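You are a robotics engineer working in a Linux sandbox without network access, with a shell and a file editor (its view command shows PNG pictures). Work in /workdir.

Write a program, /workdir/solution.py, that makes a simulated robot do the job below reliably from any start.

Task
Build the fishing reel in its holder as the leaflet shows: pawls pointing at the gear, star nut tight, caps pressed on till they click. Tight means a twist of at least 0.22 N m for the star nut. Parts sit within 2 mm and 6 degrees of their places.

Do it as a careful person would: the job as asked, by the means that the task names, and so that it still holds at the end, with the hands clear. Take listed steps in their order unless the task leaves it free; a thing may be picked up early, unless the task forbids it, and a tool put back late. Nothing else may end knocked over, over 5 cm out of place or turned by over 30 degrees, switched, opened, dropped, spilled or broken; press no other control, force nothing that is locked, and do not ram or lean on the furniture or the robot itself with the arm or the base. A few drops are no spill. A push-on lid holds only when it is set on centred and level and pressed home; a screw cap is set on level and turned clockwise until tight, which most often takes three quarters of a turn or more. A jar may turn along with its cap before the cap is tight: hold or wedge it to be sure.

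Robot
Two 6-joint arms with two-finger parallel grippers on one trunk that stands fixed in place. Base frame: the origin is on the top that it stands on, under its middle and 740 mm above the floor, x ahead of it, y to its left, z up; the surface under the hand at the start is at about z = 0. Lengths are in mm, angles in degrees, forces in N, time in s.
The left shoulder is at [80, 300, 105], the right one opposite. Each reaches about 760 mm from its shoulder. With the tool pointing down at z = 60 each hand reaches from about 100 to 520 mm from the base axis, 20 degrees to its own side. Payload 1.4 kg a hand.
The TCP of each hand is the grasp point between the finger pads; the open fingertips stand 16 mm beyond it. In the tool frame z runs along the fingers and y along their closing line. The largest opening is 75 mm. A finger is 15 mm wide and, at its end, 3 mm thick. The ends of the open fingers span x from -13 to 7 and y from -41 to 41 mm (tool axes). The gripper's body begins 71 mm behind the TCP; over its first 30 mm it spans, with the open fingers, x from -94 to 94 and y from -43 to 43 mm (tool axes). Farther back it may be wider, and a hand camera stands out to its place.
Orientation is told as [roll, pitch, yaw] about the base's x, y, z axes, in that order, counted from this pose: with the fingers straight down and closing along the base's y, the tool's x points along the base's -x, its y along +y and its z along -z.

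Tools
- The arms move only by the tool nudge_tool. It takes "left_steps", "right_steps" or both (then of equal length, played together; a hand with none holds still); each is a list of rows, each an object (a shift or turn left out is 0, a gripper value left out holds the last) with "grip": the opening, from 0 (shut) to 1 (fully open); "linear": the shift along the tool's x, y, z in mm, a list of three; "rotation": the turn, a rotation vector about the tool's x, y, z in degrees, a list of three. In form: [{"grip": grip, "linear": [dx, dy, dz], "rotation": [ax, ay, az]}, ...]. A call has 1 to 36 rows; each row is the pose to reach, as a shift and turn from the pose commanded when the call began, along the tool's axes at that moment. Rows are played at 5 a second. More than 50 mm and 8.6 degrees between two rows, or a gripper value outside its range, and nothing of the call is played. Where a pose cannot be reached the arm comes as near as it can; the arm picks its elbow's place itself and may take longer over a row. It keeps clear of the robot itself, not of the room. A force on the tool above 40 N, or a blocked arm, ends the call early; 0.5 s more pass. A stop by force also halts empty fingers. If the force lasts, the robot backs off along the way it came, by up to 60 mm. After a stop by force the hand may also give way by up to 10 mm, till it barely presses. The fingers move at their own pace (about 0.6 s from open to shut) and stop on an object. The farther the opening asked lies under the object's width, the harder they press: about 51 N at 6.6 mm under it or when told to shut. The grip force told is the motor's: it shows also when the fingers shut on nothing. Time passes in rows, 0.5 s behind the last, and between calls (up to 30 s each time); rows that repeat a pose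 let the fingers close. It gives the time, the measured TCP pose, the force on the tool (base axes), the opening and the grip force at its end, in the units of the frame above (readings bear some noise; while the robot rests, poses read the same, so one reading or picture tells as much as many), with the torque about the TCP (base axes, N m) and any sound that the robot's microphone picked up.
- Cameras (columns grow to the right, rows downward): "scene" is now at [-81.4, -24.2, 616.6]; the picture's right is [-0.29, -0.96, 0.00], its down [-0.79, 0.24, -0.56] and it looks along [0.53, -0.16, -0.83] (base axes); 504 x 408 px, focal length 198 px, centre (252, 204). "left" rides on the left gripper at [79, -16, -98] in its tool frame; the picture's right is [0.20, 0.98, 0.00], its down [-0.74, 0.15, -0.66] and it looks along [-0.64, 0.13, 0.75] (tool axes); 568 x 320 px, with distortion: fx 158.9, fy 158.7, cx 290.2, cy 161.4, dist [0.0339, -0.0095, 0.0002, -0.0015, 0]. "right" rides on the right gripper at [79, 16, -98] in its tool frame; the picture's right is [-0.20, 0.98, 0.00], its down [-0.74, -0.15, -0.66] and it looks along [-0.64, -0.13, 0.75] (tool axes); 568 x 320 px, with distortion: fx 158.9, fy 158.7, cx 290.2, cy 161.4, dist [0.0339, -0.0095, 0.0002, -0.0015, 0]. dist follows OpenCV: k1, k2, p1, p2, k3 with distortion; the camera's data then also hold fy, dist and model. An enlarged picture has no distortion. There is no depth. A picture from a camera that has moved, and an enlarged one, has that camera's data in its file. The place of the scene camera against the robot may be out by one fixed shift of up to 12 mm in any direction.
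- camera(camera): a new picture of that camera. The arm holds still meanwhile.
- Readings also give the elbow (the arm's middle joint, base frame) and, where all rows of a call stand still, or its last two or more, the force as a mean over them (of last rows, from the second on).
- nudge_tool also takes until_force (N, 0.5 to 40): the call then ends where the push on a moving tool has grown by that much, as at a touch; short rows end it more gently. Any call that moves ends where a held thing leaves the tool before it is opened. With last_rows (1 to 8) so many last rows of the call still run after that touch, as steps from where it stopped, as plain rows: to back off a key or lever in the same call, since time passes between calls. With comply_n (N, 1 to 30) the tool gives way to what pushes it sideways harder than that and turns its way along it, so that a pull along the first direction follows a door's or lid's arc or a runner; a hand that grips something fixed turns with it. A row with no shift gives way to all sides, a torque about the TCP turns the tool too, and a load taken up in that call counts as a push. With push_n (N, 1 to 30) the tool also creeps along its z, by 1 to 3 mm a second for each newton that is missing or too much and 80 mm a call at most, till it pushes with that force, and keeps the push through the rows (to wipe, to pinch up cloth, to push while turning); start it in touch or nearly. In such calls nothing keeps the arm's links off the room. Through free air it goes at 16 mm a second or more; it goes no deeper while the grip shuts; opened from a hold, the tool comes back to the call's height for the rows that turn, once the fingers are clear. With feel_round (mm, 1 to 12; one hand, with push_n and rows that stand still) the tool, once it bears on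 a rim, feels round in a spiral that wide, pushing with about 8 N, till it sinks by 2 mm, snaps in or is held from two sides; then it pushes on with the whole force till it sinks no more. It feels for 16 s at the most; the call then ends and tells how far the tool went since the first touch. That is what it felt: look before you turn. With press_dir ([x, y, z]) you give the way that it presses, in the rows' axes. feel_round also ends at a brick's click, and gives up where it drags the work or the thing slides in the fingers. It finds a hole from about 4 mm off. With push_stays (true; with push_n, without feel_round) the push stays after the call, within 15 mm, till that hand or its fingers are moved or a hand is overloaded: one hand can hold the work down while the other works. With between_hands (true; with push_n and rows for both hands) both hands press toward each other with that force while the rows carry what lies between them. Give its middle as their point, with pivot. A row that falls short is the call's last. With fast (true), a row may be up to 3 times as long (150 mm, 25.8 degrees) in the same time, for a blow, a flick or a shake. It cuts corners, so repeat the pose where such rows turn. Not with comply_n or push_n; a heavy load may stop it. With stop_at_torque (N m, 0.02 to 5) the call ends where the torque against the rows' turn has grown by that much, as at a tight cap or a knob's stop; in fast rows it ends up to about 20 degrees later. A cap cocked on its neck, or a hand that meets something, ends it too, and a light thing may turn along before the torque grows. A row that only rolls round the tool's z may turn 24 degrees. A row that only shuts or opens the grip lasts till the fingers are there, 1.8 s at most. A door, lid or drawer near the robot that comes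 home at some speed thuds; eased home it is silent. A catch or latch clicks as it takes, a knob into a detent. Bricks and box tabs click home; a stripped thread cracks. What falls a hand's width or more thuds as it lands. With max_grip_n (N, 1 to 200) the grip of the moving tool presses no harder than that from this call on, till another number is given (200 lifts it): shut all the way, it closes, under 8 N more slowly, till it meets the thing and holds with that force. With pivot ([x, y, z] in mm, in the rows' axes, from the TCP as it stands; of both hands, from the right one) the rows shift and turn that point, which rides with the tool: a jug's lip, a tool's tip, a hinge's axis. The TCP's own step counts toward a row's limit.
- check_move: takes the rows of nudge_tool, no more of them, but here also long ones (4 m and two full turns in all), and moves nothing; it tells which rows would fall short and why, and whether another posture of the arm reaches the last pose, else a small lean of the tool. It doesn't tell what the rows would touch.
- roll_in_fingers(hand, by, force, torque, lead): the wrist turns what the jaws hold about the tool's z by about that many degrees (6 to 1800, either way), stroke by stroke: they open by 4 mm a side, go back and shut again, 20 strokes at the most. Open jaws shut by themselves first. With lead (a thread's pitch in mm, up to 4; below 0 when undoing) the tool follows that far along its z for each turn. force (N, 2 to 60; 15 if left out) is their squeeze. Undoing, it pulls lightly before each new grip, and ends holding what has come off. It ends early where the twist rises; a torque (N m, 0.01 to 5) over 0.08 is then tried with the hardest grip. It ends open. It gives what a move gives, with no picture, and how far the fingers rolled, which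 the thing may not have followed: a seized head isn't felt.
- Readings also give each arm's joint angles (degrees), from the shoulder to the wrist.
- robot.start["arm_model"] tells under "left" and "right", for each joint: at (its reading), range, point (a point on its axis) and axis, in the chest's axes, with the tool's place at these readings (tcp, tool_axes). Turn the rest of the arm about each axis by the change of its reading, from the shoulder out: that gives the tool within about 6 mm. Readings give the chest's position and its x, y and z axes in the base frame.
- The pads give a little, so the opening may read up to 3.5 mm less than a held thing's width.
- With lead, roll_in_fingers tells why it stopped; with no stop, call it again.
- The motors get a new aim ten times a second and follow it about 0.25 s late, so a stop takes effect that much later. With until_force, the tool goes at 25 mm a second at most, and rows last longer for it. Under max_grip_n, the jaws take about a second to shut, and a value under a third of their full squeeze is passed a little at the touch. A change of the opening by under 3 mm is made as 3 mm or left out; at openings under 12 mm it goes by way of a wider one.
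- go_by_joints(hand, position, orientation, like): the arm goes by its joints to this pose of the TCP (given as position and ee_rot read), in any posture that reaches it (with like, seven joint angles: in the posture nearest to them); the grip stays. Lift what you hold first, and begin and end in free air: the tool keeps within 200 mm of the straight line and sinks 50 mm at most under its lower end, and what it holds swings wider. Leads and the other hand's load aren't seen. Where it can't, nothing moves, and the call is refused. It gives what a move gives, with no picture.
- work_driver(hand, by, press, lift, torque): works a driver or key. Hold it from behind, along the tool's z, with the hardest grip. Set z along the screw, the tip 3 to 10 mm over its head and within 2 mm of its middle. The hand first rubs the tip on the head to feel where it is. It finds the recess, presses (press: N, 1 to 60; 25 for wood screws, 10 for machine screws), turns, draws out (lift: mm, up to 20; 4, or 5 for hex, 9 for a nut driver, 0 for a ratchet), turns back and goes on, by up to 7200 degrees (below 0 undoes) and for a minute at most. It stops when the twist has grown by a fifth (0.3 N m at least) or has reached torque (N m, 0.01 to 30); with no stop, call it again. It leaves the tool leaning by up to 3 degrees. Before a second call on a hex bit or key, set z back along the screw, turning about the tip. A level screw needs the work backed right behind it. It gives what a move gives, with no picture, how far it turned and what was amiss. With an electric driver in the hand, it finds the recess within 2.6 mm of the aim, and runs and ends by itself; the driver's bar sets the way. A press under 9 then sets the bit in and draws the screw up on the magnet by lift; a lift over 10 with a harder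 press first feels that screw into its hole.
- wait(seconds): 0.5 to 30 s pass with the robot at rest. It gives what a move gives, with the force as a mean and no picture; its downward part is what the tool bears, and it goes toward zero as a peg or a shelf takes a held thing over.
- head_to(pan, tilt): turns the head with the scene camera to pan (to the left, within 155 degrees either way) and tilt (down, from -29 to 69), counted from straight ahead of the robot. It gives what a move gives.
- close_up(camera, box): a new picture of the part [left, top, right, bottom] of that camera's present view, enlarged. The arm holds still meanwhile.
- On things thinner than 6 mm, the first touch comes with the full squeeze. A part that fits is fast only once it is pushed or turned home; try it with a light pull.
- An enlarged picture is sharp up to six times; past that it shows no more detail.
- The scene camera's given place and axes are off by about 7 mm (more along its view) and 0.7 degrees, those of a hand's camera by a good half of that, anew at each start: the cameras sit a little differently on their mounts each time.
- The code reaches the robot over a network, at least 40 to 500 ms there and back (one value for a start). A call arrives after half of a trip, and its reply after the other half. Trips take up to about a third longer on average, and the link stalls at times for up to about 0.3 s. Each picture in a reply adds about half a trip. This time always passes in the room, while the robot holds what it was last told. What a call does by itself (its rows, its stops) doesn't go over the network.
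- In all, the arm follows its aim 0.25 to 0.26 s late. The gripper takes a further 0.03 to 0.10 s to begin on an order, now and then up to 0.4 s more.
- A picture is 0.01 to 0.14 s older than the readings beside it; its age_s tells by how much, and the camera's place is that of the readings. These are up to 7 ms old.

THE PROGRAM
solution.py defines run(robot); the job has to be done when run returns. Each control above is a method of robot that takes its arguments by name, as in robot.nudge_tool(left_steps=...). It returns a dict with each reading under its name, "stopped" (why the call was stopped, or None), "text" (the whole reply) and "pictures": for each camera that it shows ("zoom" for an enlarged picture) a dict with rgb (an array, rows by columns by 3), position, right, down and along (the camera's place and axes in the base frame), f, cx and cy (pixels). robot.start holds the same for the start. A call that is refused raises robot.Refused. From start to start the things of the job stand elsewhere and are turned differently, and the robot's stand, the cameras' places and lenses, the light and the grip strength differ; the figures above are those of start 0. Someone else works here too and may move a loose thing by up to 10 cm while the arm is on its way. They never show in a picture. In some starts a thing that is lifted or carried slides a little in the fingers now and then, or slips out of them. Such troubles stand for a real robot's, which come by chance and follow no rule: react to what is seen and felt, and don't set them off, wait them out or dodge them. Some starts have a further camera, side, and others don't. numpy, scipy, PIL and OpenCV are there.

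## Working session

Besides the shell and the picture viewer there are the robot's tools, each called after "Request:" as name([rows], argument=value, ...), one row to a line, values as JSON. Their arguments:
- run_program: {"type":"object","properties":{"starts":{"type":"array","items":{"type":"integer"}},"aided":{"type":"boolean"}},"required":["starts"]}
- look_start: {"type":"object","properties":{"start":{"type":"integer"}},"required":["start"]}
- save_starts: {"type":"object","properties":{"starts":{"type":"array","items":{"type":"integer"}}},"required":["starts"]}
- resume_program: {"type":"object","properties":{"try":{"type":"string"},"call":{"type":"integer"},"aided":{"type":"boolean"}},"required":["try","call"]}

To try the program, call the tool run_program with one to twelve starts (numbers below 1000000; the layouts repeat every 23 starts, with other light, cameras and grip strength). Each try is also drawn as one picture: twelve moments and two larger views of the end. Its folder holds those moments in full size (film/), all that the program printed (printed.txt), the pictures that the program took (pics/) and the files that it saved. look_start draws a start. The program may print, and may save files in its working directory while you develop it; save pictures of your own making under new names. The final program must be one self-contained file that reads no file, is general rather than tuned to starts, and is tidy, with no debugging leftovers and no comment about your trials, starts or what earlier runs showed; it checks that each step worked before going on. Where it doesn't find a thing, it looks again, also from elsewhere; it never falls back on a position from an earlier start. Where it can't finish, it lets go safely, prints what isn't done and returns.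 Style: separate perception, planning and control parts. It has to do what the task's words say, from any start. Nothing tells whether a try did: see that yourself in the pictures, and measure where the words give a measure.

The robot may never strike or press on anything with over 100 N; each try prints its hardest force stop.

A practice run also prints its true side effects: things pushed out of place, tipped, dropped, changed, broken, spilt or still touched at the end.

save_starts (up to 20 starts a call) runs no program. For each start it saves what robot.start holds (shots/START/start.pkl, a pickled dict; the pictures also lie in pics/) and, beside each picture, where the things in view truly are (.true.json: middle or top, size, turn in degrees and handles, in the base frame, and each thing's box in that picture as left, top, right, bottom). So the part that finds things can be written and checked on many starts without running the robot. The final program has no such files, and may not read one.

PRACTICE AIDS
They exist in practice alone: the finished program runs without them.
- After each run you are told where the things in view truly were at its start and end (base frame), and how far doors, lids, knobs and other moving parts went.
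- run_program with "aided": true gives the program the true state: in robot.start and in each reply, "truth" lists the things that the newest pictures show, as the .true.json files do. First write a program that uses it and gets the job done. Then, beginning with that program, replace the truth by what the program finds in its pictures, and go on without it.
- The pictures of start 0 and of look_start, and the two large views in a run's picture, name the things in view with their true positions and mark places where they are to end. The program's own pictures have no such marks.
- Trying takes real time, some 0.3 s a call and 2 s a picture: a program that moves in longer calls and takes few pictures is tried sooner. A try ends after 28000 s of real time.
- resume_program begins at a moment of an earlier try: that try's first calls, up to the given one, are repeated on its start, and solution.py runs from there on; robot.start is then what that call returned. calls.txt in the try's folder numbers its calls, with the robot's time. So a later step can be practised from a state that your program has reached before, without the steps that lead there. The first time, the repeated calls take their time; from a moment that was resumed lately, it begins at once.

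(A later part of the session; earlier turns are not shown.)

Request:
run_program(starts=[3,8,10,11,14,16,18,19,20,21,22,13], aided=true)

```text
start 3: the program ran to its end; ended at 1249 s after 628 calls; force stops 0; side effects: none; picture: runs/030_start3/film.png
truly, at the start (base frame, mm): reel back plate middle [176.0, 53.0, 49.0], turned -92.0 degrees; ratchet gear middle [328.0, 98.0, 5.0], turned -95.0 degrees; ball bearing middle [356.0, 169.0, 4.0], turned -161.0 degrees; line spool middle [439.0, -222.0, 29.0], turned -80.0 degrees; ball bearing middle [374.0, 302.0, 4.0], turned -15.0 degrees; cork washer middle [382.0, -405.0, 17.0], turned -121.0 degrees; pressure plate middle [478.0, -509.0, 4.0], turned -122.0 degrees; spacer sleeve middle [275.0, -358.0, 6.0], turned -170.0 degrees; reel handle middle [454.0, -384.0, 13.0], turned -107.0 degrees; line guard middle [467.0, 76.0, 21.0], turned 85.0 degrees; spindle cap middle [288.0, -510.0, 7.0], turned -159.0 degrees; handle cap middle [416.0, 67.0, 7.0], turned -66.0 degrees; handle cap middle [490.0, 25.0, 7.0], turned -158.0 degrees; washer rest middle [382.0, -405.0, 8.0], turned -121.0 degrees; leaflet middle [621.0, -146.0, 133.0], turned -89.0 degrees; sea line box middle [650.0, 250.0, 55.0], turned -82.0 degrees
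truly, at the end (base frame, mm): reel back plate middle [290.0, -180.0, 67.0], turned -90.0 degrees; ratchet gear middle [328.0, 98.0, 5.0], turned -95.0 degrees; ball bearing middle [356.0, 169.0, 4.0], turned -161.0 degrees; line spool middle [439.0, -222.0, 29.0], turned -80.0 degrees; ball bearing middle [374.0, 302.0, 4.0], turned -15.0 degrees; line guard middle [467.0, 76.0, 21.0], turned 85.0 degrees; handle cap middle [416.0, 67.0, 7.0], turned -66.0 degrees
82 Once more: the back plate slipped out of the fingers
269 Once more: the pawl has to be taken anew
366 Once more: the fingers missed the pawl
391 Once more: the pawl slipped out of the fingers
1239 Stopped: no pawl is to be seen. Not done: pawl, gear, bearing, spool, bearing, cork washer, pressure plate, sleeve, star nut, spindle cap, handle, handle, handle cap, handle cap, line guard

start 8: the program ran to its end; ended at 1769 s after 1221 calls; force stops 0; side effects: none; picture: runs/030_start8/film.png
truly, at the start (base frame, mm): reel back plate middle [257.0, 28.0, 49.0], turned 178.0 degrees; check pawl middle [116.0, 60.0, 5.0], turned 99.0 degrees; check pawl middle [185.0, 201.0, 5.0], turned 166.0 degrees; ratchet gear middle [306.0, 154.0, 5.0], turned -98.0 degrees; ball bearing middle [149.0, -47.0, 4.0], turned -86.0 degrees; line spool middle [106.0, -468.0, 29.0], turned 114.0 degrees; ball bearing middle [485.0, 77.0, 4.0], turned 136.0 degrees; cork washer middle [404.0, -372.0, 17.0], turned -118.0 degrees; pressure plate middle [339.0, -528.0, 4.0], turned 166.0 degrees; spacer sleeve middle [395.0, -202.0, 6.0], turned 173.0 degrees; reel handle middle [226.0, -292.0, 13.0], turned 165.0 degrees; reel handle middle [333.0, -659.0, 13.0], turned 142.0 degrees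; line guard middle [311.0, 232.0, 21.0], turned 122.0 degrees; spindle cap middle [288.0, -477.0, 7.0], turned 113.0 degrees; handle cap middle [368.0, -66.0, 7.0], turned 7.0 degrees; handle cap middle [446.0, -217.0, 7.0], turned -17.0 degrees
truly, at the end (base frame, mm): reel back plate middle [289.0, -179.0, 67.0], turned -91.0 degrees; ratchet gear middle [285.0, -179.0, 29.0], turned -140.0 degrees; line spool middle [285.0, -179.0, 64.0], turned -88.0 degrees; ball bearing middle [285.0, -179.0, 68.0], turned 44.0 degrees; cork washer middle [285.0, -179.0, 73.0], turned -93.0 degrees; pressure plate middle [285.0, -179.0, 79.0], turned -137.0 degrees; reel handle middle [283.0, -138.0, 72.0], turned -72.0 degrees; reel handle middle [286.0, -220.0, 72.0], turned 114.0 degrees; line guard middle [217.0, -178.0, 44.0], turned 89.0 degrees; star nut middle [285.0, -179.0, 100.0], turned 61.0 degrees; spindle cap middle [285.0, -179.0, 115.0], turned -173.0 degrees; handle cap middle [284.0, -138.0, 92.0], turned 23.0 degrees; handle cap middle [287.0, -220.0, 92.0], turned -46.0 degrees
172 Once more: the pawl has to be taken anew
1755 The reel is built.

start 10: the program ran to its end; ended at 1834 s after 1154 calls; force stops 0; side effects: none; picture: runs/030_start10/film.png
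truly, at the start (base frame, mm): reel back plate middle [289.0, 393.0, 49.0], turned 110.0 degrees; check pawl middle [403.0, 592.0, 5.0], turned -135.0 degrees; ratchet gear middle [668.0, 274.0, 5.0], turned 112.0 degrees; ball bearing middle [524.0, 406.0, 4.0], turned 43.0 degrees; line spool middle [197.0, 113.0, 29.0], turned 45.0 degrees; cork washer middle [383.0, 91.0, 17.0], turned -147.0 degrees; pressure plate middle [251.0, -5.0, 4.0], turned 45.0 degrees; spacer sleeve middle [158.0, -69.0, 6.0], turned -12.0 degrees; reel handle middle [341.0, 30.0, 13.0], turned -22.0 degrees; reel handle middle [329.0, -28.0, 13.0], turned -150.0 degrees; line guard middle [742.0, 413.0, 21.0], turned -97.0 degrees; star nut middle [140.0, 15.0, 6.0], turned -105.0 degrees; spindle cap middle [110.0, -54.0, 7.0], turned -76.0 degrees; handle cap middle [629.0, 379.0, 7.0], turned -168.0 degrees; handle cap middle [526.0, 165.0, 7.0], turned 5.0 degrees; reel grease box middle [325.0, -325.0, 30.0], turned -137.0 degrees
truly, at the end (base frame, mm): reel back plate middle [361.0, 235.0, 67.0], turned -136.0 degrees; check pawl middle [335.0, 216.0, 29.0], turned 45.0 degrees; ratchet gear middle [358.0, 238.0, 30.0], turned 88.0 degrees; line spool middle [358.0, 238.0, 65.0], turned 65.0 degrees; pressure plate middle [358.0, 238.0, 79.0], turned 75.0 degrees; reel handle middle [340.0, 201.0, 72.0], turned -91.0 degrees; reel handle middle [375.0, 275.0, 73.0], turned 21.0 degrees; line guard middle [731.0, 417.0, 21.0], turned -96.0 degrees; star nut middle [358.0, 238.0, 101.0], turned -16.0 degrees; spindle cap middle [358.0, 238.0, 115.0], turned -2.0 degrees; handle cap middle [340.0, 200.0, 92.0], turned 162.0 degrees; handle cap middle [375.0, 274.0,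 92.0], turned 12.0 degrees; leaflet middle [-171.0, -763.0, 133.0], turned -135.0 degrees; lantern hood middle [-361.0, -474.0, 18.0], turned -135.0 degrees; wire guard middle [-410.0, -622.0, 48.0], turned -135.0 degrees
247 Once more: the pawl isn't where it was
1776 Once more: the line guard isn't where it was
1783 Once more: the line guard isn't where it was
1789 Once more: the line guard isn't where it was
1813 Once more: the line guard can't be set down
1816 Stopped: there is no free place for the line guard. Not done: line guard

start 11: the program ran to its end; ended at 1692 s after 1087 calls; force stops 0; side effects: none; picture: runs/030_start11/film.png
truly, at the start (base frame, mm): reel back plate middle [274.0, 338.0, 49.0], turned -87.0 degrees; check pawl middle [581.0, 389.0, 5.0], turned -118.0 degrees; ratchet gear middle [576.0, 323.0, 5.0], turned 32.0 degrees; ball bearing middle [781.0, 350.0, 4.0], turned -79.0 degrees; line spool middle [123.0, 106.0, 29.0], turned -12.0 degrees; ball bearing middle [656.0, 252.0, 4.0], turned 144.0 degrees; cork washer middle [404.0, -52.0, 17.0], turned -133.0 degrees; pressure plate middle [228.0, -249.0, 4.0], turned 138.0 degrees; reel handle middle [250.0, 139.0, 13.0], turned 158.0 degrees; reel handle middle [265.0, 56.0, 13.0], turned 50.0 degrees; line guard middle [459.0, 333.0, 21.0], turned 78.0 degrees; star nut middle [123.0, -56.0, 6.0], turned -25.0 degrees; spindle cap middle [163.0, -205.0, 7.0], turned -167.0 degrees; handle cap middle [620.0, 186.0, 7.0], turned -23.0 degrees; handle cap middle [478.0, 132.0, 7.0], turned -141.0 degrees; reel grease box middle [325.0, -396.0, 30.0], turned -137.0 degrees
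truly, at the end (base frame, mm): reel back plate middle [361.0, 164.0, 67.0], turned -135.0 degrees; check pawl middle [380.0, 189.0, 29.0], turned -134.0 degrees; ratchet gear middle [358.0, 167.0, 30.0], turned 0.0 degrees; ball bearing middle [357.0, 167.0, 68.0], turned -105.0 degrees; line spool middle [358.0, 167.0, 65.0], turned 64.0 degrees; ball bearing middle [357.0, 167.0, 38.0], turned 100.0 degrees; cork washer middle [358.0, 167.0, 74.0], turned -105.0 degrees; pressure plate middle [358.0, 166.0, 79.0], turned -87.0 degrees; reel handle middle [250.0, 139.0, 13.0], turned 158.0 degrees; reel handle middle [265.0, 56.0, 13.0], turned 50.0 degrees; line guard middle [459.0, 333.0, 21.0], turned 78.0 degrees; star nut middle [330.0, 222.0, 47.0], turned 73.0 degrees; spindle cap middle [163.0, -205.0, 7.0], turned -167.0 degrees; handle cap middle [478.0, 132.0, 7.0], turned -141.0 degrees; leaflet middle [-173.0, -876.0, 133.0], turned -143.0 degrees; reel grease box middle [325.0, -396.0, 30.0], turned -137.0 degrees
927 Once more: the star nut isn't on its seat
1686 Stopped: no star nut is to be seen. Not done: star nut, spindle cap, handle, handle, handle cap, handle cap, line guard

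start 14: the program ran to its end; ended at 1926 s after 1266 calls; force stops 0; side effects: none; picture: runs/030_start14/film.png
truly, at the start (base frame, mm): reel back plate middle [283.0, -56.0, 49.0], turned 144.0 degrees; ratchet gear middle [230.0, 55.0, 5.0], turned 12.0 degrees; ball bearing middle [518.0, -33.0, 4.0], turned -66.0 degrees; line spool middle [245.0, -412.0, 29.0], turned -128.0 degrees; ball bearing middle [376.0, 87.0, 4.0], turned 37.0 degrees; cork washer middle [654.0, -231.0, 17.0], turned -65.0 degrees; pressure plate middle [803.0, -274.0, 4.0], turned 171.0 degrees; spacer sleeve middle [476.0, -356.0, 6.0], turned -77.0 degrees; reel handle middle [311.0, -286.0, 13.0], turned -98.0 degrees; reel handle middle [551.0, -538.0, 13.0], turned -55.0 degrees; line guard middle [168.0, -3.0, 21.0], turned -137.0 degrees; star nut middle [431.0, -445.0, 6.0], turned -55.0 degrees; handle cap middle [490.0, -74.0, 7.0], turned -85.0 degrees; handle cap middle [502.0, -265.0, 7.0], turned -47.0 degrees; sea line box middle [354.0, 354.0, 55.0], turned -37.0 degrees; washer rest middle [654.0, -231.0, 8.0], turned -65.0 degrees
truly, at the end (base frame, mm): reel back plate middle [402.0, -205.0, 67.0], turned -46.0 degrees; ball bearing middle [399.0, -208.0, 68.0], turned -82.0 degrees; line spool middle [399.0, -208.0, 65.0], turned -26.0 degrees; ball bearing middle [399.0, -208.0, 38.0], turned -9.0 degrees; cork washer middle [399.0, -208.0, 74.0], turned -60.0 degrees; pressure plate middle [399.0, -208.0, 79.0], turned -128.0 degrees; reel handle middle [363.0, -190.0, 73.0], turned -109.0 degrees; line guard middle [350.0, -255.0, 44.0], turned 133.0 degrees; star nut middle [399.0, -208.0, 101.0], turned 13.0 degrees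; spindle cap middle [399.0, -208.0, 115.0], turned 6.0 degrees; handle cap middle [362.0, -190.0, 92.0], turned -96.0 degrees
251 Once more: the pawl has to be taken anew
276 Once more: the pawl has to be taken anew
739 Once more: the pressure plate can't be brought to its place
795 Once more: the pressure plate can't be brought to its place
850 Once more: the pressure plate can't be brought to its place
904 Once more: the pressure plate can't be brought to its place
956 Once more: the pressure plate can't be brought to its place
1009 Once more: the pressure plate can't be brought to its place
1069 Once more: the pressure plate isn't where it was
1079 Once more: the pressure plate isn't where it was
1089 Once more: the pressure plate isn't where it was
1099 Once more: the pressure plate isn't where it was
1111 Once more: the pressure plate isn't where it was
1918 The reel is built.

start 16: the program ran to its end; ended at 2105 s after 1228 calls; force stops 0; side effects: none; picture: runs/030_start16/film.png
truly, at the start (base frame, mm): reel back plate middle [515.0, 390.0, 49.0], turned -135.0 degrees; check pawl middle [385.0, 499.0, 5.0], turned 14.0 degrees; check pawl middle [408.0, 448.0, 5.0], turned -116.0 degrees; ratchet gear middle [607.0, 600.0, 5.0], turned -6.0 degrees; ball bearing middle [706.0, 514.0, 4.0], turned 160.0 degrees; line spool middle [240.0, 133.0, 29.0], turned 130.0 degrees; cork washer middle [343.0, 35.0, 17.0], turned -152.0 degrees; pressure plate middle [218.0, -174.0, 4.0], turned 113.0 degrees; spacer sleeve middle [175.0, -35.0, 6.0], turned 66.0 degrees; reel handle middle [433.0, 75.0, 13.0], turned 141.0 degrees; reel handle middle [64.0, 67.0, 13.0], turned 129.0 degrees; line guard middle [647.0, 319.0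, 21.0], turned 119.0 degrees; star nut middle [29.0, 161.0, 6.0], turned 158.0 degrees; spindle cap middle [103.0, -151.0, 7.0], turned -24.0 degrees; handle cap middle [608.0, 294.0, 7.0], turned 70.0 degrees; handle cap middle [428.0, 358.0, 7.0], turned -142.0 degrees
truly, at the end (base frame, mm): reel back plate middle [361.0, 233.0, 67.0], turned -135.0 degrees; check pawl middle [381.0, 258.0, 29.0], turned -136.0 degrees; check pawl middle [336.0, 214.0, 29.0], turned 43.0 degrees; ratchet gear middle [358.0, 236.0, 30.0], turned -24.0 degrees; ball bearing middle [358.0, 236.0, 68.0], turned 145.0 degrees; line spool middle [358.0, 236.0, 65.0], turned -119.0 degrees; cork washer middle [358.0, 235.0, 74.0], turned -124.0 degrees; pressure plate middle [358.0, 236.0, 79.0], turned 172.0 degrees; reel handle middle [338.0, 199.0, 73.0], turned 82.0 degrees; line guard middle [310.0, 284.0, 44.0], turned 45.0 degrees; star nut middle [358.0, 236.0, 101.0], turned 164.0 degrees; spindle cap middle [358.0, 236.0, 115.0], turned 66.0 degrees; handle cap middle [378.0, 272.0, 92.0], turned 59.0 degrees; handle cap middle [338.0, 200.0, 92.0], turned -157.0 degrees; leaflet middle [-171.0, -763.0, 133.0], turned -135.0 degrees; lantern hood middle [-361.0, -474.0, 18.0], turned -135.0 degrees
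236 Once more: the pawl isn't where it was
1134 Once more: the fingers missed the star nut
1592 Once more: the arm was stopped on its way
1602 Once more: the arm was stopped on its way
1612 Once more: the arm was stopped on its way
1760 Once more: the arm was stopped on its way
1773 Once more: the arm was stopped on its way
2095 The reel is built.

start 18: the program ran to its end; ended at 2192 s after 1258 calls; force stops 0; side effects: none; picture: runs/030_start18/film.png
truly, at the start (base frame, mm): reel back plate middle [247.0, -50.0, 49.0], turned -45.0 degrees; ratchet gear middle [311.0, 157.0, 5.0], turned 108.0 degrees; ball bearing middle [284.0, -193.0, 4.0], turned 125.0 degrees; line spool middle [304.0, -324.0, 29.0], turned -6.0 degrees; ball bearing middle [364.0, -76.0, 4.0], turned -73.0 degrees; cork washer middle [553.0, -268.0, 17.0], turned -22.0 degrees; pressure plate middle [559.0, -575.0, 4.0], turned 113.0 degrees; spacer sleeve middle [435.0, -362.0, 6.0], turned -123.0 degrees; reel handle middle [663.0, -247.0, 13.0], turned 66.0 degrees; reel handle middle [626.0, -418.0, 13.0], turned 170.0 degrees; line guard middle [364.0, 116.0, 21.0], turned 108.0 degrees; star nut middle [645.0, -343.0, 6.0], turned -41.0 degrees; spindle cap middle [823.0, -376.0, 7.0], turned -57.0 degrees; handle cap middle [430.0, 51.0, 7.0], turned -30.0 degrees; handle cap middle [515.0, -113.0, 7.0], turned -88.0 degrees; sea line box middle [354.0, 353.0, 55.0], turned -37.0 degrees
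truly, at the end (base frame, mm): reel back plate middle [402.0, -205.0, 67.0], turned -46.0 degrees; ratchet gear middle [399.0, -208.0, 30.0], turned 66.0 degrees; line spool middle [399.0, -208.0, 65.0], turned -26.0 degrees; pressure plate middle [399.0, -208.0, 79.0], turned 157.0 degrees; reel handle middle [436.0, -226.0, 73.0], turned 27.0 degrees; reel handle middle [362.0, -190.0, 72.0], turned -66.0 degrees; line guard middle [350.0, -255.0, 44.0], turned 134.0 degrees; star nut middle [399.0, -208.0, 101.0], turned -64.0 degrees; spindle cap middle [399.0, -208.0, 115.0], turned -32.0 degrees; handle cap middle [362.0, -190.0, 92.0], turned -41.0 degrees; handle cap middle [436.0, -226.0, 92.0], turned -115.0 degrees; sea line box middle [354.0, 353.0, 55.0], turned -37.0 degrees
279 Once more: the pawl has to be taken anew
314 Once more: the pawl has to be taken anew
347 Once more: the pawl has to be taken anew
1016 Once more: the star nut slipped out of the fingers
2182 The reel is built.

start 19: the program ran to its end; ended at 1472 s after 1184 calls; force stops 0; side effects: none; picture: runs/030_start19/film.png
truly, at the start (base frame, mm): reel back plate middle [211.0, 384.0, 49.0], turned -23.0 degrees; check pawl middle [428.0, 377.0, 5.0], turned 57.0 degrees; ratchet gear middle [528.0, 458.0, 5.0], turned 28.0 degrees; ball bearing middle [521.0, 330.0, 4.0], turned 11.0 degrees; line spool middle [178.0, 169.0, 29.0], turned 48.0 degrees; cork washer middle [264.0, 74.0, 17.0], turned -147.0 degrees; pressure plate middle [253.0, -156.0, 4.0], turned -92.0 degrees; spacer sleeve middle [89.0, -86.0, 6.0], turned 112.0 degrees; reel handle middle [419.0, 126.0, 13.0], turned -121.0 degrees; reel handle middle [387.0, 90.0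, 13.0], turned -172.0 degrees; line guard middle [299.0, 536.0, 21.0], turned 147.0 degrees; star nut middle [165.0, 18.0, 6.0], turned -86.0 degrees; spindle cap middle [297.0, -88.0, 7.0], turned -30.0 degrees; handle cap middle [553.0, 281.0, 7.0], turned -177.0 degrees; handle cap middle [485.0, 237.0, 7.0], turned 173.0 degrees; reel grease box middle [325.0, -325.0, 30.0], turned -137.0 degrees
truly, at the end (base frame, mm): reel back plate middle [361.0, 233.0, 67.0], turned -135.0 degrees; check pawl middle [336.0, 214.0, 29.0], turned 44.0 degrees; ratchet gear middle [358.0, 236.0, 30.0], turned 0.0 degrees; ball bearing middle [358.0, 236.0, 38.0], turned -4.0 degrees; line spool middle [358.0, 236.0, 65.0], turned 64.0 degrees; cork washer middle [358.0, 236.0, 74.0], turned -121.0 degrees; pressure plate middle [358.0, 236.0, 79.0], turned -46.0 degrees; reel handle middle [341.0, 199.0, 72.0], turned -177.0 degrees; reel handle middle [376.0, 273.0, 73.0], turned -77.0 degrees; line guard middle [310.0, 284.0, 44.0], turned 45.0 degrees; star nut middle [358.0, 236.0, 101.0], turned -16.0 degrees; spindle cap middle [358.0, 236.0, 115.0], turned 29.0 degrees; handle cap middle [340.0, 199.0, 92.0], turned 157.0 degrees; handle cap middle [376.0, 273.0, 92.0], turned -165.0 degrees; leaflet middle [-171.0, -763.0, 133.0], turned -135.0 degrees; lantern hood middle [-361.0, -474.0, 18.0], turned -135.0 degrees
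1465 The reel is built.

start 20: the program ran to its end; ended at 1612 s after 1140 calls; force stops 0; side effects: none; picture: runs/030_start20/film.png
truly, at the start (base frame, mm): reel back plate middle [228.0, -49.0, 49.0], turned -40.0 degrees; check pawl middle [70.0, -145.0, 5.0], turned 10.0 degrees; ratchet gear middle [321.0, 212.0, 5.0], turned 134.0 degrees; ball bearing middle [415.0, -12.0, 4.0], turned 173.0 degrees; line spool middle [278.0, -343.0, 29.0], turned 136.0 degrees; ball bearing middle [111.0, -182.0, 4.0], turned -167.0 degrees; cork washer middle [578.0, -173.0, 17.0], turned -45.0 degrees; pressure plate middle [625.0, -294.0, 4.0], turned -134.0 degrees; spacer sleeve middle [344.0, -451.0, 6.0], turned -116.0 degrees; reel handle middle [525.0, -335.0, 13.0], turned -172.0 degrees; reel handle middle [546.0, -286.0, 13.0], turned 42.0 degrees; line guard middle [170.0, -226.0, 21.0], turned 43.0 degrees; spindle cap middle [790.0, -351.0, 7.0], turned 123.0 degrees; handle cap middle [373.0, 93.0, 7.0], turned -55.0 degrees; sea line box middle [354.0, 354.0, 55.0], turned -37.0 degrees; washer rest middle [578.0, -173.0, 8.0], turned -45.0 degrees
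truly, at the end (base frame, mm): reel back plate middle [402.0, -205.0, 67.0], turned -46.0 degrees; ratchet gear middle [399.0, -208.0, 30.0], turned 44.0 degrees; ball bearing middle [400.0, -208.0, 38.0], turned 157.0 degrees; line spool middle [399.0, -208.0, 65.0], turned 155.0 degrees; cork washer middle [399.0, -207.0, 74.0], turned -44.0 degrees; pressure plate middle [399.0, -208.0, 79.0], turned -105.0 degrees; reel handle middle [362.0, -191.0, 73.0], turned 18.0 degrees; line guard middle [350.0, -255.0, 44.0], turned 134.0 degrees; star nut middle [399.0, -208.0, 101.0], turned -47.0 degrees; spindle cap middle [399.0, -208.0, 115.0], turned 122.0 degrees; handle cap middle [362.0, -191.0, 92.0], turned 138.0 degrees; handle cap middle [437.0, -225.0, 92.0], turned -97.0 degrees
1604 The reel is built.

start 21: the program ran to its end; ended at 1887 s after 1235 calls; force stops 0; side effects: none; picture: runs/030_start21/film.png
truly, at the start (base frame, mm): reel back plate middle [190.0, -12.0, 49.0], turned -47.0 degrees; check pawl middle [136.0, 157.0, 5.0], turned -41.0 degrees; check pawl middle [352.0, 199.0, 5.0], turned 34.0 degrees; ratchet gear middle [418.0, 165.0, 5.0], turned 37.0 degrees; ball bearing middle [428.0, -100.0, 4.0], turned 149.0 degrees; line spool middle [241.0, -692.0, 29.0], turned -100.0 degrees; ball bearing middle [366.0, 3.0, 4.0], turned 59.0 degrees; cork washer middle [369.0, -374.0, 17.0], turned -84.0 degrees; pressure plate middle [436.0, -233.0, 4.0], turned -35.0 degrees; spacer sleeve middle [332.0, -278.0, 6.0], turned 47.0 degrees; reel handle middle [483.0, -543.0, 13.0], turned 64.0 degrees; reel handle middle [86.0, -588.0, 13.0], turned 176.0 degrees; line guard middle [353.0, 301.0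, 21.0], turned 119.0 degrees; star nut middle [317.0, -513.0, 6.0], turned -169.0 degrees; spindle cap middle [318.0, -458.0, 7.0], turned -2.0 degrees; handle cap middle [329.0, 136.0, 7.0], turned -18.0 degrees
truly, at the end (base frame, mm): reel back plate middle [289.0, -179.0, 67.0], turned -91.0 degrees; check pawl middle [286.0, -148.0, 29.0], turned -91.0 degrees; ratchet gear middle [285.0, -179.0, 29.0], turned -28.0 degrees; ball bearing middle [285.0, -180.0, 38.0], turned 140.0 degrees; line spool middle [285.0, -179.0, 64.0], turned -87.0 degrees; ball bearing middle [285.0, -179.0, 68.0], turned 42.0 degrees; cork washer middle [285.0, -179.0, 73.0], turned -62.0 degrees; pressure plate middle [285.0, -179.0, 79.0], turned -37.0 degrees; reel handle middle [283.0, -139.0, 72.0], turned 173.0 degrees; reel handle middle [287.0, -220.0, 72.0], turned -152.0 degrees; line guard middle [217.0, -178.0, 44.0], turned 88.0 degrees; star nut middle [285.0, -179.0, 100.0], turned -179.0 degrees; spindle cap middle [285.0, -179.0, 115.0], turned 73.0 degrees; handle cap middle [287.0, -220.0, 92.0], turned -76.0 degrees; handle cap middle [284.0, -138.0, 92.0], turned -50.0 degrees
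310 Once more: the pawl won't go on
1872 The reel is built.

start 22: the program ran to its end; ended at 1604 s after 1222 calls; force stops 0; side effects: none; picture: runs/030_start22/film.png
truly, at the start (base frame, mm): reel back plate middle [302.0, 340.0, 49.0], turned -84.0 degrees; check pawl middle [330.0, 529.0, 5.0], turned -107.0 degrees; ratchet gear middle [363.0, 645.0, 5.0], turned 172.0 degrees; ball bearing middle [527.0, 392.0, 4.0], turned 0.0 degrees; line spool middle [132.0, 89.0, 29.0], turned 65.0 degrees; ball bearing middle [182.0, 559.0, 4.0], turned 90.0 degrees; cork washer middle [444.0, 16.0, 17.0], turned -58.0 degrees; pressure plate middle [419.0, 138.0, 4.0], turned -128.0 degrees; spacer sleeve middle [219.0, -131.0, 6.0], turned -144.0 degrees; reel handle middle [186.0, -313.0, 13.0], turned 122.0 degrees; reel handle middle [551.0, -235.0, 13.0], turned 171.0 degrees; line guard middle [209.0, 225.0, 21.0], turned -105.0 degrees; star nut middle [332.0, -81.0, 6.0], turned 111.0 degrees; spindle cap middle [337.0, -173.0, 7.0], turned -18.0 degrees; handle cap middle [484.0, 382.0, 7.0], turned -121.0 degrees; handle cap middle [483.0, 246.0, 7.0], turned -84.0 degrees
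truly, at the end (base frame, mm): reel back plate middle [289.0, 121.0, 67.0], turned -91.0 degrees; check pawl middle [285.0, 90.0, 29.0], turned 87.0 degrees; ratchet gear middle [285.0, 121.0, 30.0], turned 89.0 degrees; ball bearing middle [286.0, 121.0, 68.0], turned -121.0 degrees; line spool middle [286.0, 121.0, 65.0], turned 111.0 degrees; cork washer middle [285.0, 121.0, 74.0], turned -60.0 degrees; pressure plate middle [285.0, 121.0, 79.0], turned -142.0 degrees; reel handle middle [300.0, 82.0, 72.0], turned 128.0 degrees; reel handle middle [271.0, 159.0, 73.0], turned -82.0 degrees; line guard middle [217.0, 122.0, 44.0], turned -91.0 degrees; star nut middle [285.0, 121.0, 101.0], turned 89.0 degrees; spindle cap middle [285.0, 121.0, 115.0], turned 21.0 degrees; handle cap middle [271.0, 159.0, 92.0], turned -175.0 degrees; handle cap middle [300.0, 83.0, 92.0], turned -123.0 degrees; lantern hood middle [280.0, -890.0, 18.0], turned -90.0 degrees
641 Once more: the fingers missed the cork washer
1255 Once more: the handle has to be taken anew
1282 Once more: the handle has to be taken anew
1591 The reel is built.

start 13: the program ran to its end; ended at 957 s after 540 calls; force stops 0; side effects: none; picture: runs/030_start13/film.png
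truly, at the start (base frame, mm): reel back plate middle [480.0, 312.0, 49.0], turned 85.0 degrees; check pawl middle [375.0, 457.0, 5.0], turned -159.0 degrees; check pawl middle [559.0, 425.0, 5.0], turned 122.0 degrees; ratchet gear middle [562.0, 525.0, 5.0], turned 127.0 degrees; ball bearing middle [291.0, 416.0, 4.0], turned 134.0 degrees; line spool middle [234.0, 265.0, 29.0], turned 137.0 degrees; ball bearing middle [414.0, 491.0, 4.0], turned -98.0 degrees; cork washer middle [308.0, -49.0, 17.0], turned -155.0 degrees; pressure plate middle [295.0, 49.0, 4.0], turned -174.0 degrees; spacer sleeve middle [7.0, -219.0, 6.0], turned 41.0 degrees; reel handle middle [365.0, -83.0, 13.0], turned -167.0 degrees; reel handle middle [82.0, 111.0, 13.0], turned 58.0 degrees; line guard middle [355.0, 524.0, 21.0], turned 110.0 degrees; star nut middle [137.0, 143.0, 6.0], turned -131.0 degrees; spindle cap middle [144.0, -197.0, 7.0], turned -91.0 degrees; handle cap middle [602.0, 114.0, 7.0], turned -92.0 degrees
truly, at the end (base frame, mm): reel back plate middle [361.0, 163.0, 67.0], turned -135.0 degrees; check pawl middle [336.0, 144.0, 29.0], turned 43.0 degrees; check pawl middle [380.0, 188.0, 29.0], turned -136.0 degrees; ratchet gear middle [358.0, 166.0, 30.0], turned 68.0 degrees; ball bearing middle [358.0, 166.0, 38.0], turned 88.0 degrees; line spool middle [358.0, 166.0, 65.0], turned 65.0 degrees; ball bearing middle [358.0, 166.0, 68.0], turned -141.0 degrees; pressure plate middle [358.0, 166.0, 79.0], turned -143.0 degrees; spacer sleeve middle [7.0, -219.0, 6.0], turned 41.0 degrees; reel handle middle [365.0, -83.0, 13.0], turned -167.0 degrees; reel handle middle [82.0, 111.0, 13.0], turned 58.0 degrees; line guard middle [355.0, 524.0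, 21.0], turned 110.0 degrees; star nut middle [137.0, 143.0, 6.0], turned -131.0 degrees; spindle cap middle [144.0, -197.0, 7.0], turned -91.0 degrees; handle cap middle [602.0, 114.0, 7.0], turned -92.0 degrees; handle cap middle [556.0, 131.0, 7.0], turned -97.0 degrees
833 Once more: the arm was stopped on its way
846 Once more: the sleeve can't be brought to its place
855 Once more: the sleeve can't be brought to its place
864 Once more: the sleeve can't be brought to its place
874 Once more: the sleeve can't be brought to its place
883 Once more: the sleeve can't be brought to its place
892 Once more: the sleeve can't be brought to its place
901 Once more: the sleeve can't be brought to its place
909 Once more: the sleeve can't be brought to its place
918 Once more: the sleeve can't be brought to its place
929 Once more: the sleeve can't be brought to its place
942 Once more: the arm was stopped on its way
942 Stopped: the sleeve isn't fitted. Not done: sleeve, star nut, spindle cap, handle, handle, handle cap, handle cap, line guard
```

View /workdir/runs/030_start19/film.png

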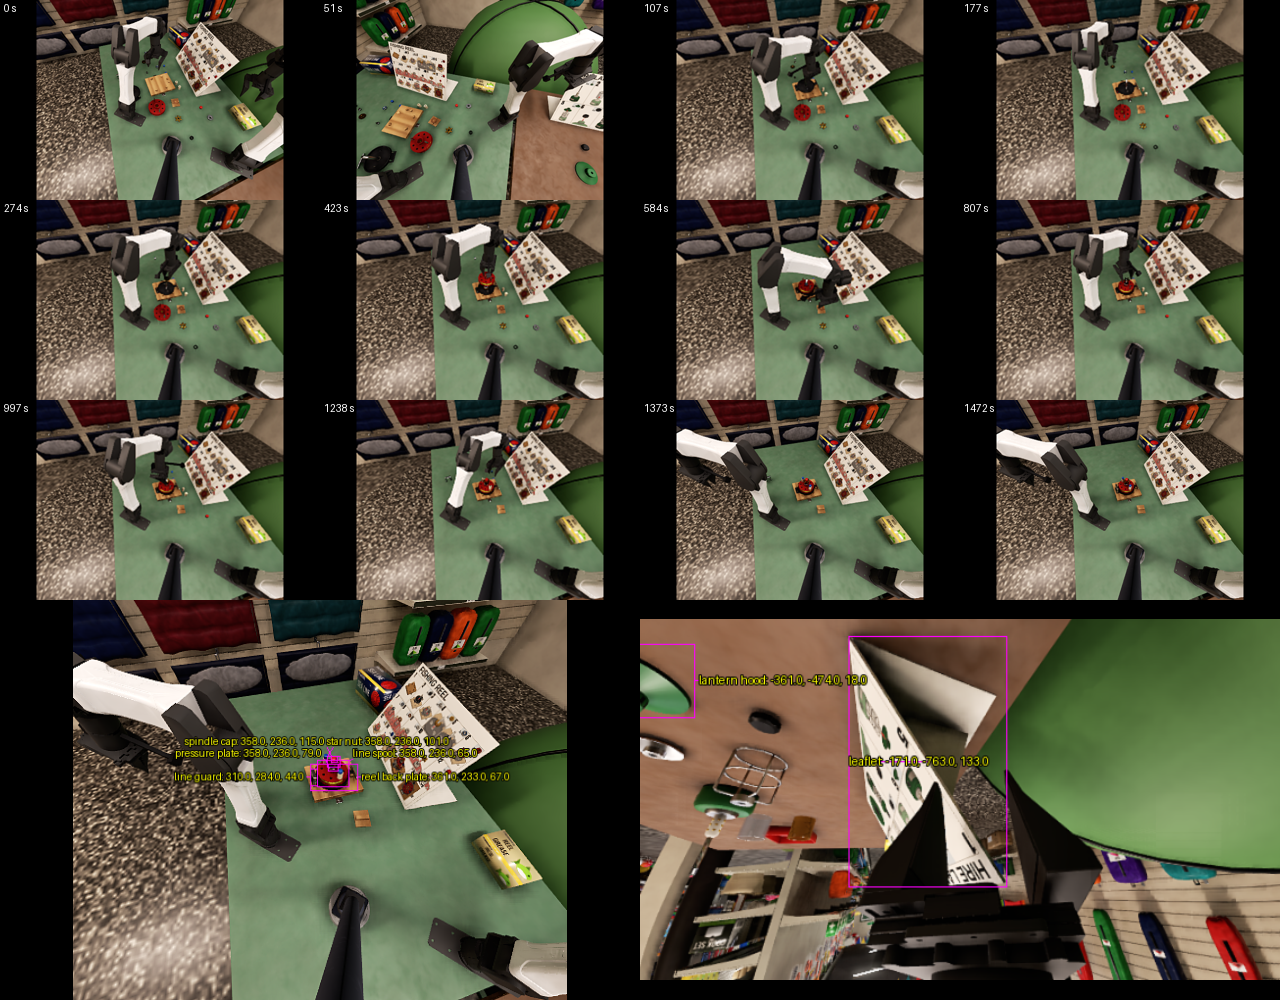

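```bash
cd /workdir; ls runs/030_start19 | head -40; cat dev/trace.py; cat tr.sh; cat dig.py
```

```text
calls.txt
dbg
film
film.png
pics
printed.txt
solution.py
state0.pkl
state1.pkl
state10.pkl
state11.pkl
state12.pkl
state13.pkl
state14.pkl
state15.pkl
state16.pkl
state2.pkl
state3.pkl
state4.pkl
state5.pkl
state6.pkl
state7.pkl
state8.pkl
state9.pkl
trace.txt
# ---- dev tracing ----
import pickle,time,os,traceback
np.set_printoptions(precision=1,suppress=True,linewidth=200)
_T=open('trace.txt','w');_N=[0];_B=[None];_RT=[0]
def T(*a): _T.write(f'{_RT[0]:6.1f} '+' '.join(f'{x:.2f}' if isinstance(x,float) else str(x) for x in a)+'\n');_T.flush()
def _pack(v): return dict(png=cv2.imencode('.jpg',v.rgb[:,:,::-1],[1,96,cv2.IMWRITE_JPEG_SAMPLING_FACTOR,cv2.IMWRITE_JPEG_SAMPLING_FACTOR_444])[1],filled=cv2.imencode('.png',v.filled.astype('u1'))[1],f=v.f,centre=v.centre,pose=(v.pose.p,v.pose.R))
def _shot(tag,view,items,**kw):
    _N[0]+=1;os.makedirs('dbg',exist_ok=True)
    e=_pack(view);e.update(tag=tag,t=_RT[0],items=[(k.name,p.p,p.R) for k,p in items],**kw);pickle.dump(e,open(f'dbg/{_N[0]:04d}.pkl','wb'));return f'#{_N[0]}'
def _things(sc): return [(t.kind.name,t.pose.p,t.pose.R,t.state,t.merit) for t in sc.things]
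def _wrap(cls,name):
    def deco(f):
        old=getattr(cls,name);setattr(cls,name,lambda *a,**k:f(old,*a,**k));return f
    return deco
@_wrap(Posture,'note')
def _(old,s,r): _RT[0]=r['t'];old(s,r)
@_wrap(Arm,'note')
def _(old,s,r):
    old(s,r);x=r['text']
    for l in x.split('\n'):
        if not(l.startswith(('left_','right_','chest','head ','t:','left joints allow','right joints allow')) or not l.strip()): T('  TEXT',l[:260])
    if r['stopped']: T('  STOPPED',r['stopped'])
@_wrap(HandEye,'follow')
def _(old,s,view,thing,others=(),*a,**k):
    t0=s.posture.tool;p0=thing.pose;L=[];g=globals();lo=g['locate']
    g['locate']=lambda *a,**k:(L.append(lo(*a,**k)),L[-1])[1]
    try: f=old(s,view,thing,others,*a,**k)
    finally: g['locate']=lo
    t1=s.posture.tool
    n=_shot('follow',view,[(thing.kind,t0.inverse()@L[0].pose)],gap=s.posture.gap,tool=(t1.p,t1.R),read=s.posture.read,side=s.posture.linkage.side,things=_things(_B[0].scene))
    T('  follow',n,thing.kind.name,'ok' if f else 'FAIL',*(['ASTRAY'] if k.get('astray') else []),L[0].score,int(L[0].count),'tool',t1.p-t0.p,rotation_vector(t1.R@t0.R.T),'thing',(thing.pose.p-p0.p)[:2],round(wrap(thing.pose.yaw-p0.yaw),1));return f
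_H=[None]
@_wrap(HandEye,'held')
def _(old,s,view,kind,exp,shift,*a):
    f=old(s,view,kind,exp,shift,*a)
    if shift is not SLIDING[0]: _H[0]=f;return f
    g=_H[0];w=f.score>max(g.score+.12,.3);b=f if w else g;n=_shot('held',view,[(kind,b.pose)],gap=s.posture.gap)
    T('  held',n,kind.name,b.score,'gap',s.posture.gap,'d',b.pose.p-exp.p,rotation_vector(b.pose.R@exp.R.T),'SLID from' if w else 'wide',(g if w else f).score);return f
@_wrap(HandEye,'calibrate')
def _(old,s): r=old(s);T('calib',r,s.mount.p);return r
@_wrap(HandEye,'look_round')
def _(old,s,sc,*a,**k):
    V=[];ov=s.view;s.view=lambda *a:(V.append(ov(*a)),V[-1])[1]
    try: r=old(s,sc,*a,**k)
    finally: del s.view
    t=s.posture.tool;n=V[0] and _shot('round',V[0],[(x.kind,t.inverse()@x.pose) for x in r],gap=s.posture.gap,tool=(t.p,t.R))
    T(' round',n,[f'{x.kind.name} {x.merit:.2f} {x.pose.p[:2]}' for x in r],'err',s.posture.errors);return r
@_wrap(Scene,'survey')
def _(old,s,v):
    t=time.process_time();old(s,v);n=_shot('survey',v,[],qs={a.side:a.posture.read for a in _B[0].arms});T('survey',n,time.process_time()-t,len(s.things))
@_wrap(Bench,'survey')
def _(old,s): old(s);T('scene',[f'{x.kind.name[:9]} {x.merit:.2f} {x.pose.p[:2].astype(int)}' for x in s.scene.things])
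@_wrap(Bench,'__init__')
def _(old,s,r): _B[0]=s;old(s,r)
@_wrap(Bench,'pick')
def _(old,s,arm,t,g): T('PICK',arm.side,t.kind.name,t.pose.p,'r',int(arm.linkage.reach_to(t.pose.p)),'way',int(wrap(g.way+t.pose.yaw-arm.linkage.direction_to(t.pose.p))),'lean',g.lean,'spare',g.spare);return old(s,arm,t,g)
@_wrap(Builder,'best_plan')
def _(old,s,t,seat,*a):
    r=old(s,t,seat,*a)
    if t in s.scene.things: T(' plan',t.kind.name,r and (r[0].side,round(float(r[1]),1),r[2].lean))
    return r
@_wrap(Bench,'set_down')
def _(old,s,arm,p,*a): T('SET_DOWN',arm.side,p.p);return old(s,arm,p,*a)
@_wrap(Arm,'slide')
def _(old,s,tool,*a,**k):
    d=tool.p-s.tool.p;r=old(s,tool,*a,**k);P=(0,0,16)
    T('   slide',d,'miss',s.tool(P)-tool(P),round(s.tool.turn_to(tool),1),'F',np.array(s.reply[s.side+'_force']),*(['load z',s.load.pose.p[2]] if s.load else ['tip z',lowest_point(hand_shape(20),s.tool)[2]]),*(['push',s.push] if s.push else []));return r
@_wrap(Arm,'travel')
def _(old,s,st,*a,**k): T(' travel',s.side,[s.posture.tool_at(q).p.astype(int).tolist() for q in st]);return old(s,st,*a,**k)
@_wrap(HandEye,'seated')
def _(old,s,kind,place,rise,others):
    V=[];ov=s.view;s.view=lambda *a:(V.append(ov(*a)),V[-1])[1];L=[];g=globals();lo=g['refine'];g['refine']=lambda *a,**k:(L.append(lo(*a,**k)),L[-1])[1]
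    try: b=old(s,kind,place,rise,others)
    finally: del s.view;g['refine']=lo
    t=s.posture.tool;n=V[0] and _shot('measure',V[0],[(kind,t.inverse()@b.pose)],gap=s.posture.gap,tool=(t.p,t.R),things=_things(_B[0].scene));r=place.inverse()@b.pose
    T(' MEASURE',n,kind.name,b.score,int(b.count),r.p,round(r.yaw,1),round(r.tilt,1),'rival',max([f.score for f in L if abs(f.pose.p[2]-b.pose.p[2])>2 and f.count>.3*b.count]+[0.]));return b
@_wrap(Builder,'straighten')
def _(old,s,arm,seat,a): T('TURN',a);return old(s,arm,seat,a)
@_wrap(Bench,'in_the_way')
def _(old,s,arm,t): r=old(s,arm,t);T('DRAG blocker of',t.kind.name,r and r.kind.name);return r
_ps=plan_stroke
def plan_stroke(room,t,*a):
    r=_ps(room,t,*a);T('DRAG',t.kind.name,'r',int(room.posture.linkage.reach_to(t.pose.p)),r and ('lean',int(angle_between(r.tool.axis,-UP)),'q',room.posture.nearest_joints(r.poses(t)[0])[0].astype(int),'style',r.style,'len',int(norm(r.shift))));return r
@_wrap(Builder,'press_home')
def _(old,s,*a): T('PRESS');return old(s,*a)
@_wrap(Arm,'swing')
def _(old,s,t,ab,an,*a,**k):
    r=old(s,t,ab,an,*a,**k)
    if s.load: T('  swing',an,'z',s.load.pose.p[2],'xy',(s.load.pose.p-ab)[:2],'ft',s.twist,'gap',s.gap)
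    return r
@_wrap(Posture,'felt')
def _(old,s,p,h): T('  felt',p[2]-h);old(s,p,h)
@_wrap(Arm,'close')
def _(old,s,f): old(s,f);T('  closed',s.gap,s.reply[s.side+'_finger_force'])
@_wrap(Builder,'fit')
def _(old,s,seat):
    if seat not in s.fitted: pickle.dump(_state(s),open(f'state{SEATS.index(seat)}.pkl','wb'))
    T('==== FIT',SEATS.index(seat),seat.kind.name,'call',s.robot.n,'cpu',int(time.process_time()));return old(s,seat)
def _state(s):
    return dict(things=[(t.kind.name,t.pose.p,t.pose.R,t.state,{k.name:v for k,v in t.merits.items()},t.unsure) for t in s.scene.things],maps=(s.scene.bare,s.scene.foreign,s.scene.searched),n=s.robot.n,
      arms=[(a.aim,a.trail,a.posture.errors,a.posture.covariance,a.eye.mount.p,a.eye.mount.R) for a in s.arms])
_TR={}
def _truth(tr):
    for t in (tr['things'] if isinstance(tr,dict) else tr):
        key=t['name'];v=(tuple(t.get('centre',t.get('top',()))),t.get('yaw'),*(['tilt',t['tilt']] if t.get('tilt') else []))
        if key not in _TR: _TR[key]=[];_TR.setdefault('first',T('TRUTH0',t) or 1)
        if v not in _TR[key]:
            if _RT[0]>0: T('      TRUTH',key,*v)
            _TR[key].append(v)
class _Robot:
    def __init__(s,r): s._r=r;s.n=0;s.start=r.start;s.Refused=r.Refused
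    def __getattr__(s,k):
        f=getattr(s._r,k)
        def g(**kw):
            s.n+=1;r=f(**kw)
            if r.get('truth'): _truth(r['truth'])
            return r
        return g
_print=print
def print(*a): T('PRINT',*a);_print(f'{_RT[0]:.0f}',*a)
_run=run
_RESUME=None
def _resume(robot,k,st):
    r=robot.wait(seconds=0.5);r['pictures']={n:robot.camera(camera=n)['pictures'][n] for n in('scene','left','right')}
    robot.start=r;robot.n+=st['n'];b=Builder(robot);K={k.name:k for k in globals().values() if isinstance(k,Kind)}
    for nm,p,R,state,m,u in st['things']:
        t=Thing(K[nm],Pose(p,R),{K[a]:v for a,v in m.items()},u);t.state=state;t.turned=state==LOOSE or k in(11,12) and nm=='spool';b.scene.things.append(t)
    b.fitted={seat:min(b.scene.all_of(seat.kind,FITTED),key=lambda t:norm(t.pose.p-b.seat_pose(seat).p)) for seat in SEATS[:k]}
    b.scene.bare,b.scene.foreign,b.scene.searched=st['maps'];b.scene.map_clutter()
    for a,x in zip(b.arms,st['arms']):
        a.aim,a.trail,a.posture.errors,a.posture.covariance=x[:4];a.eye.mount=Pose(*x[4:6])
    _hook(b,k,st)
def _hook(b,k,st):
    try:
        b.fitter=b.arms[1]
        for seat in STEPS[STEPS.index(SEATS[k]):]: b.fit(seat)
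    except Stuck as e: print('not done:',e)
    b.finish()
def run(robot):
    try: _resume(_Robot(robot),*_RESUME) if _RESUME else _run(_Robot(robot))
    except Exception: print(traceback.format_exc()[-900:])
    T('END cpu',time.process_time())
#!/bin/bash
# tr.sh RUN [from-pattern] [lines]
f=$(ls -d /workdir/runs/$1/ | head -1)trace.txt
if [ -n "$2" ]; then sed -n "/$2/,\$p" $f; else cat $f; fi | sed -E 's/\[ +/[/g; s/ +/ /g; s/\. / /g; s/\.\]/]/g; s/\.0,/,/g; s/\.0\)/)/g' | cut -c1-${W:-200} | head -${3:-200}
import sys,glob,re,numpy as np
# stat.py RUN : per-start digest
for d in sorted(glob.glob(f'runs/{sys.argv[1]}*')):
    L=open(d+'/trace.txt').read().split('\n');print('==',d[5:],end=' ');first=False;out=[];fit=''
    for l in L:
        l=re.sub(r'\s+',' ',l.replace('[ ','[')).strip()
        if '==== FIT' in l: fit=l.split()[3]
        if 'closed' in l: first=True
        m=re.search(r'held (#\d+) (.*?) ([\d.]+) gap ([\d.]+) d \[(.*?)\] \[(.*?)\]',l)
        if m:
            dd=np.array(m[5].split(),float);r=np.array(m[6].split(),float)
            if float(m[3])<.35 or np.linalg.norm(dd)>(3 if first else .7) or np.linalg.norm(r[:2])>(3 if first else 1.2): out.append(f'{fit}: '+l)
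            first=False
        if re.search('PRINT|TEXT|DRAG|SET_DOWN|PRESS|TURN|RECOVER',l): out.append(f'{fit}: '+l[:int(sys.argv[2]) if len(sys.argv)>2 else 130])
    print('last fit',fit,L[-2][:30]);[print('  ',o) for o in out]
```

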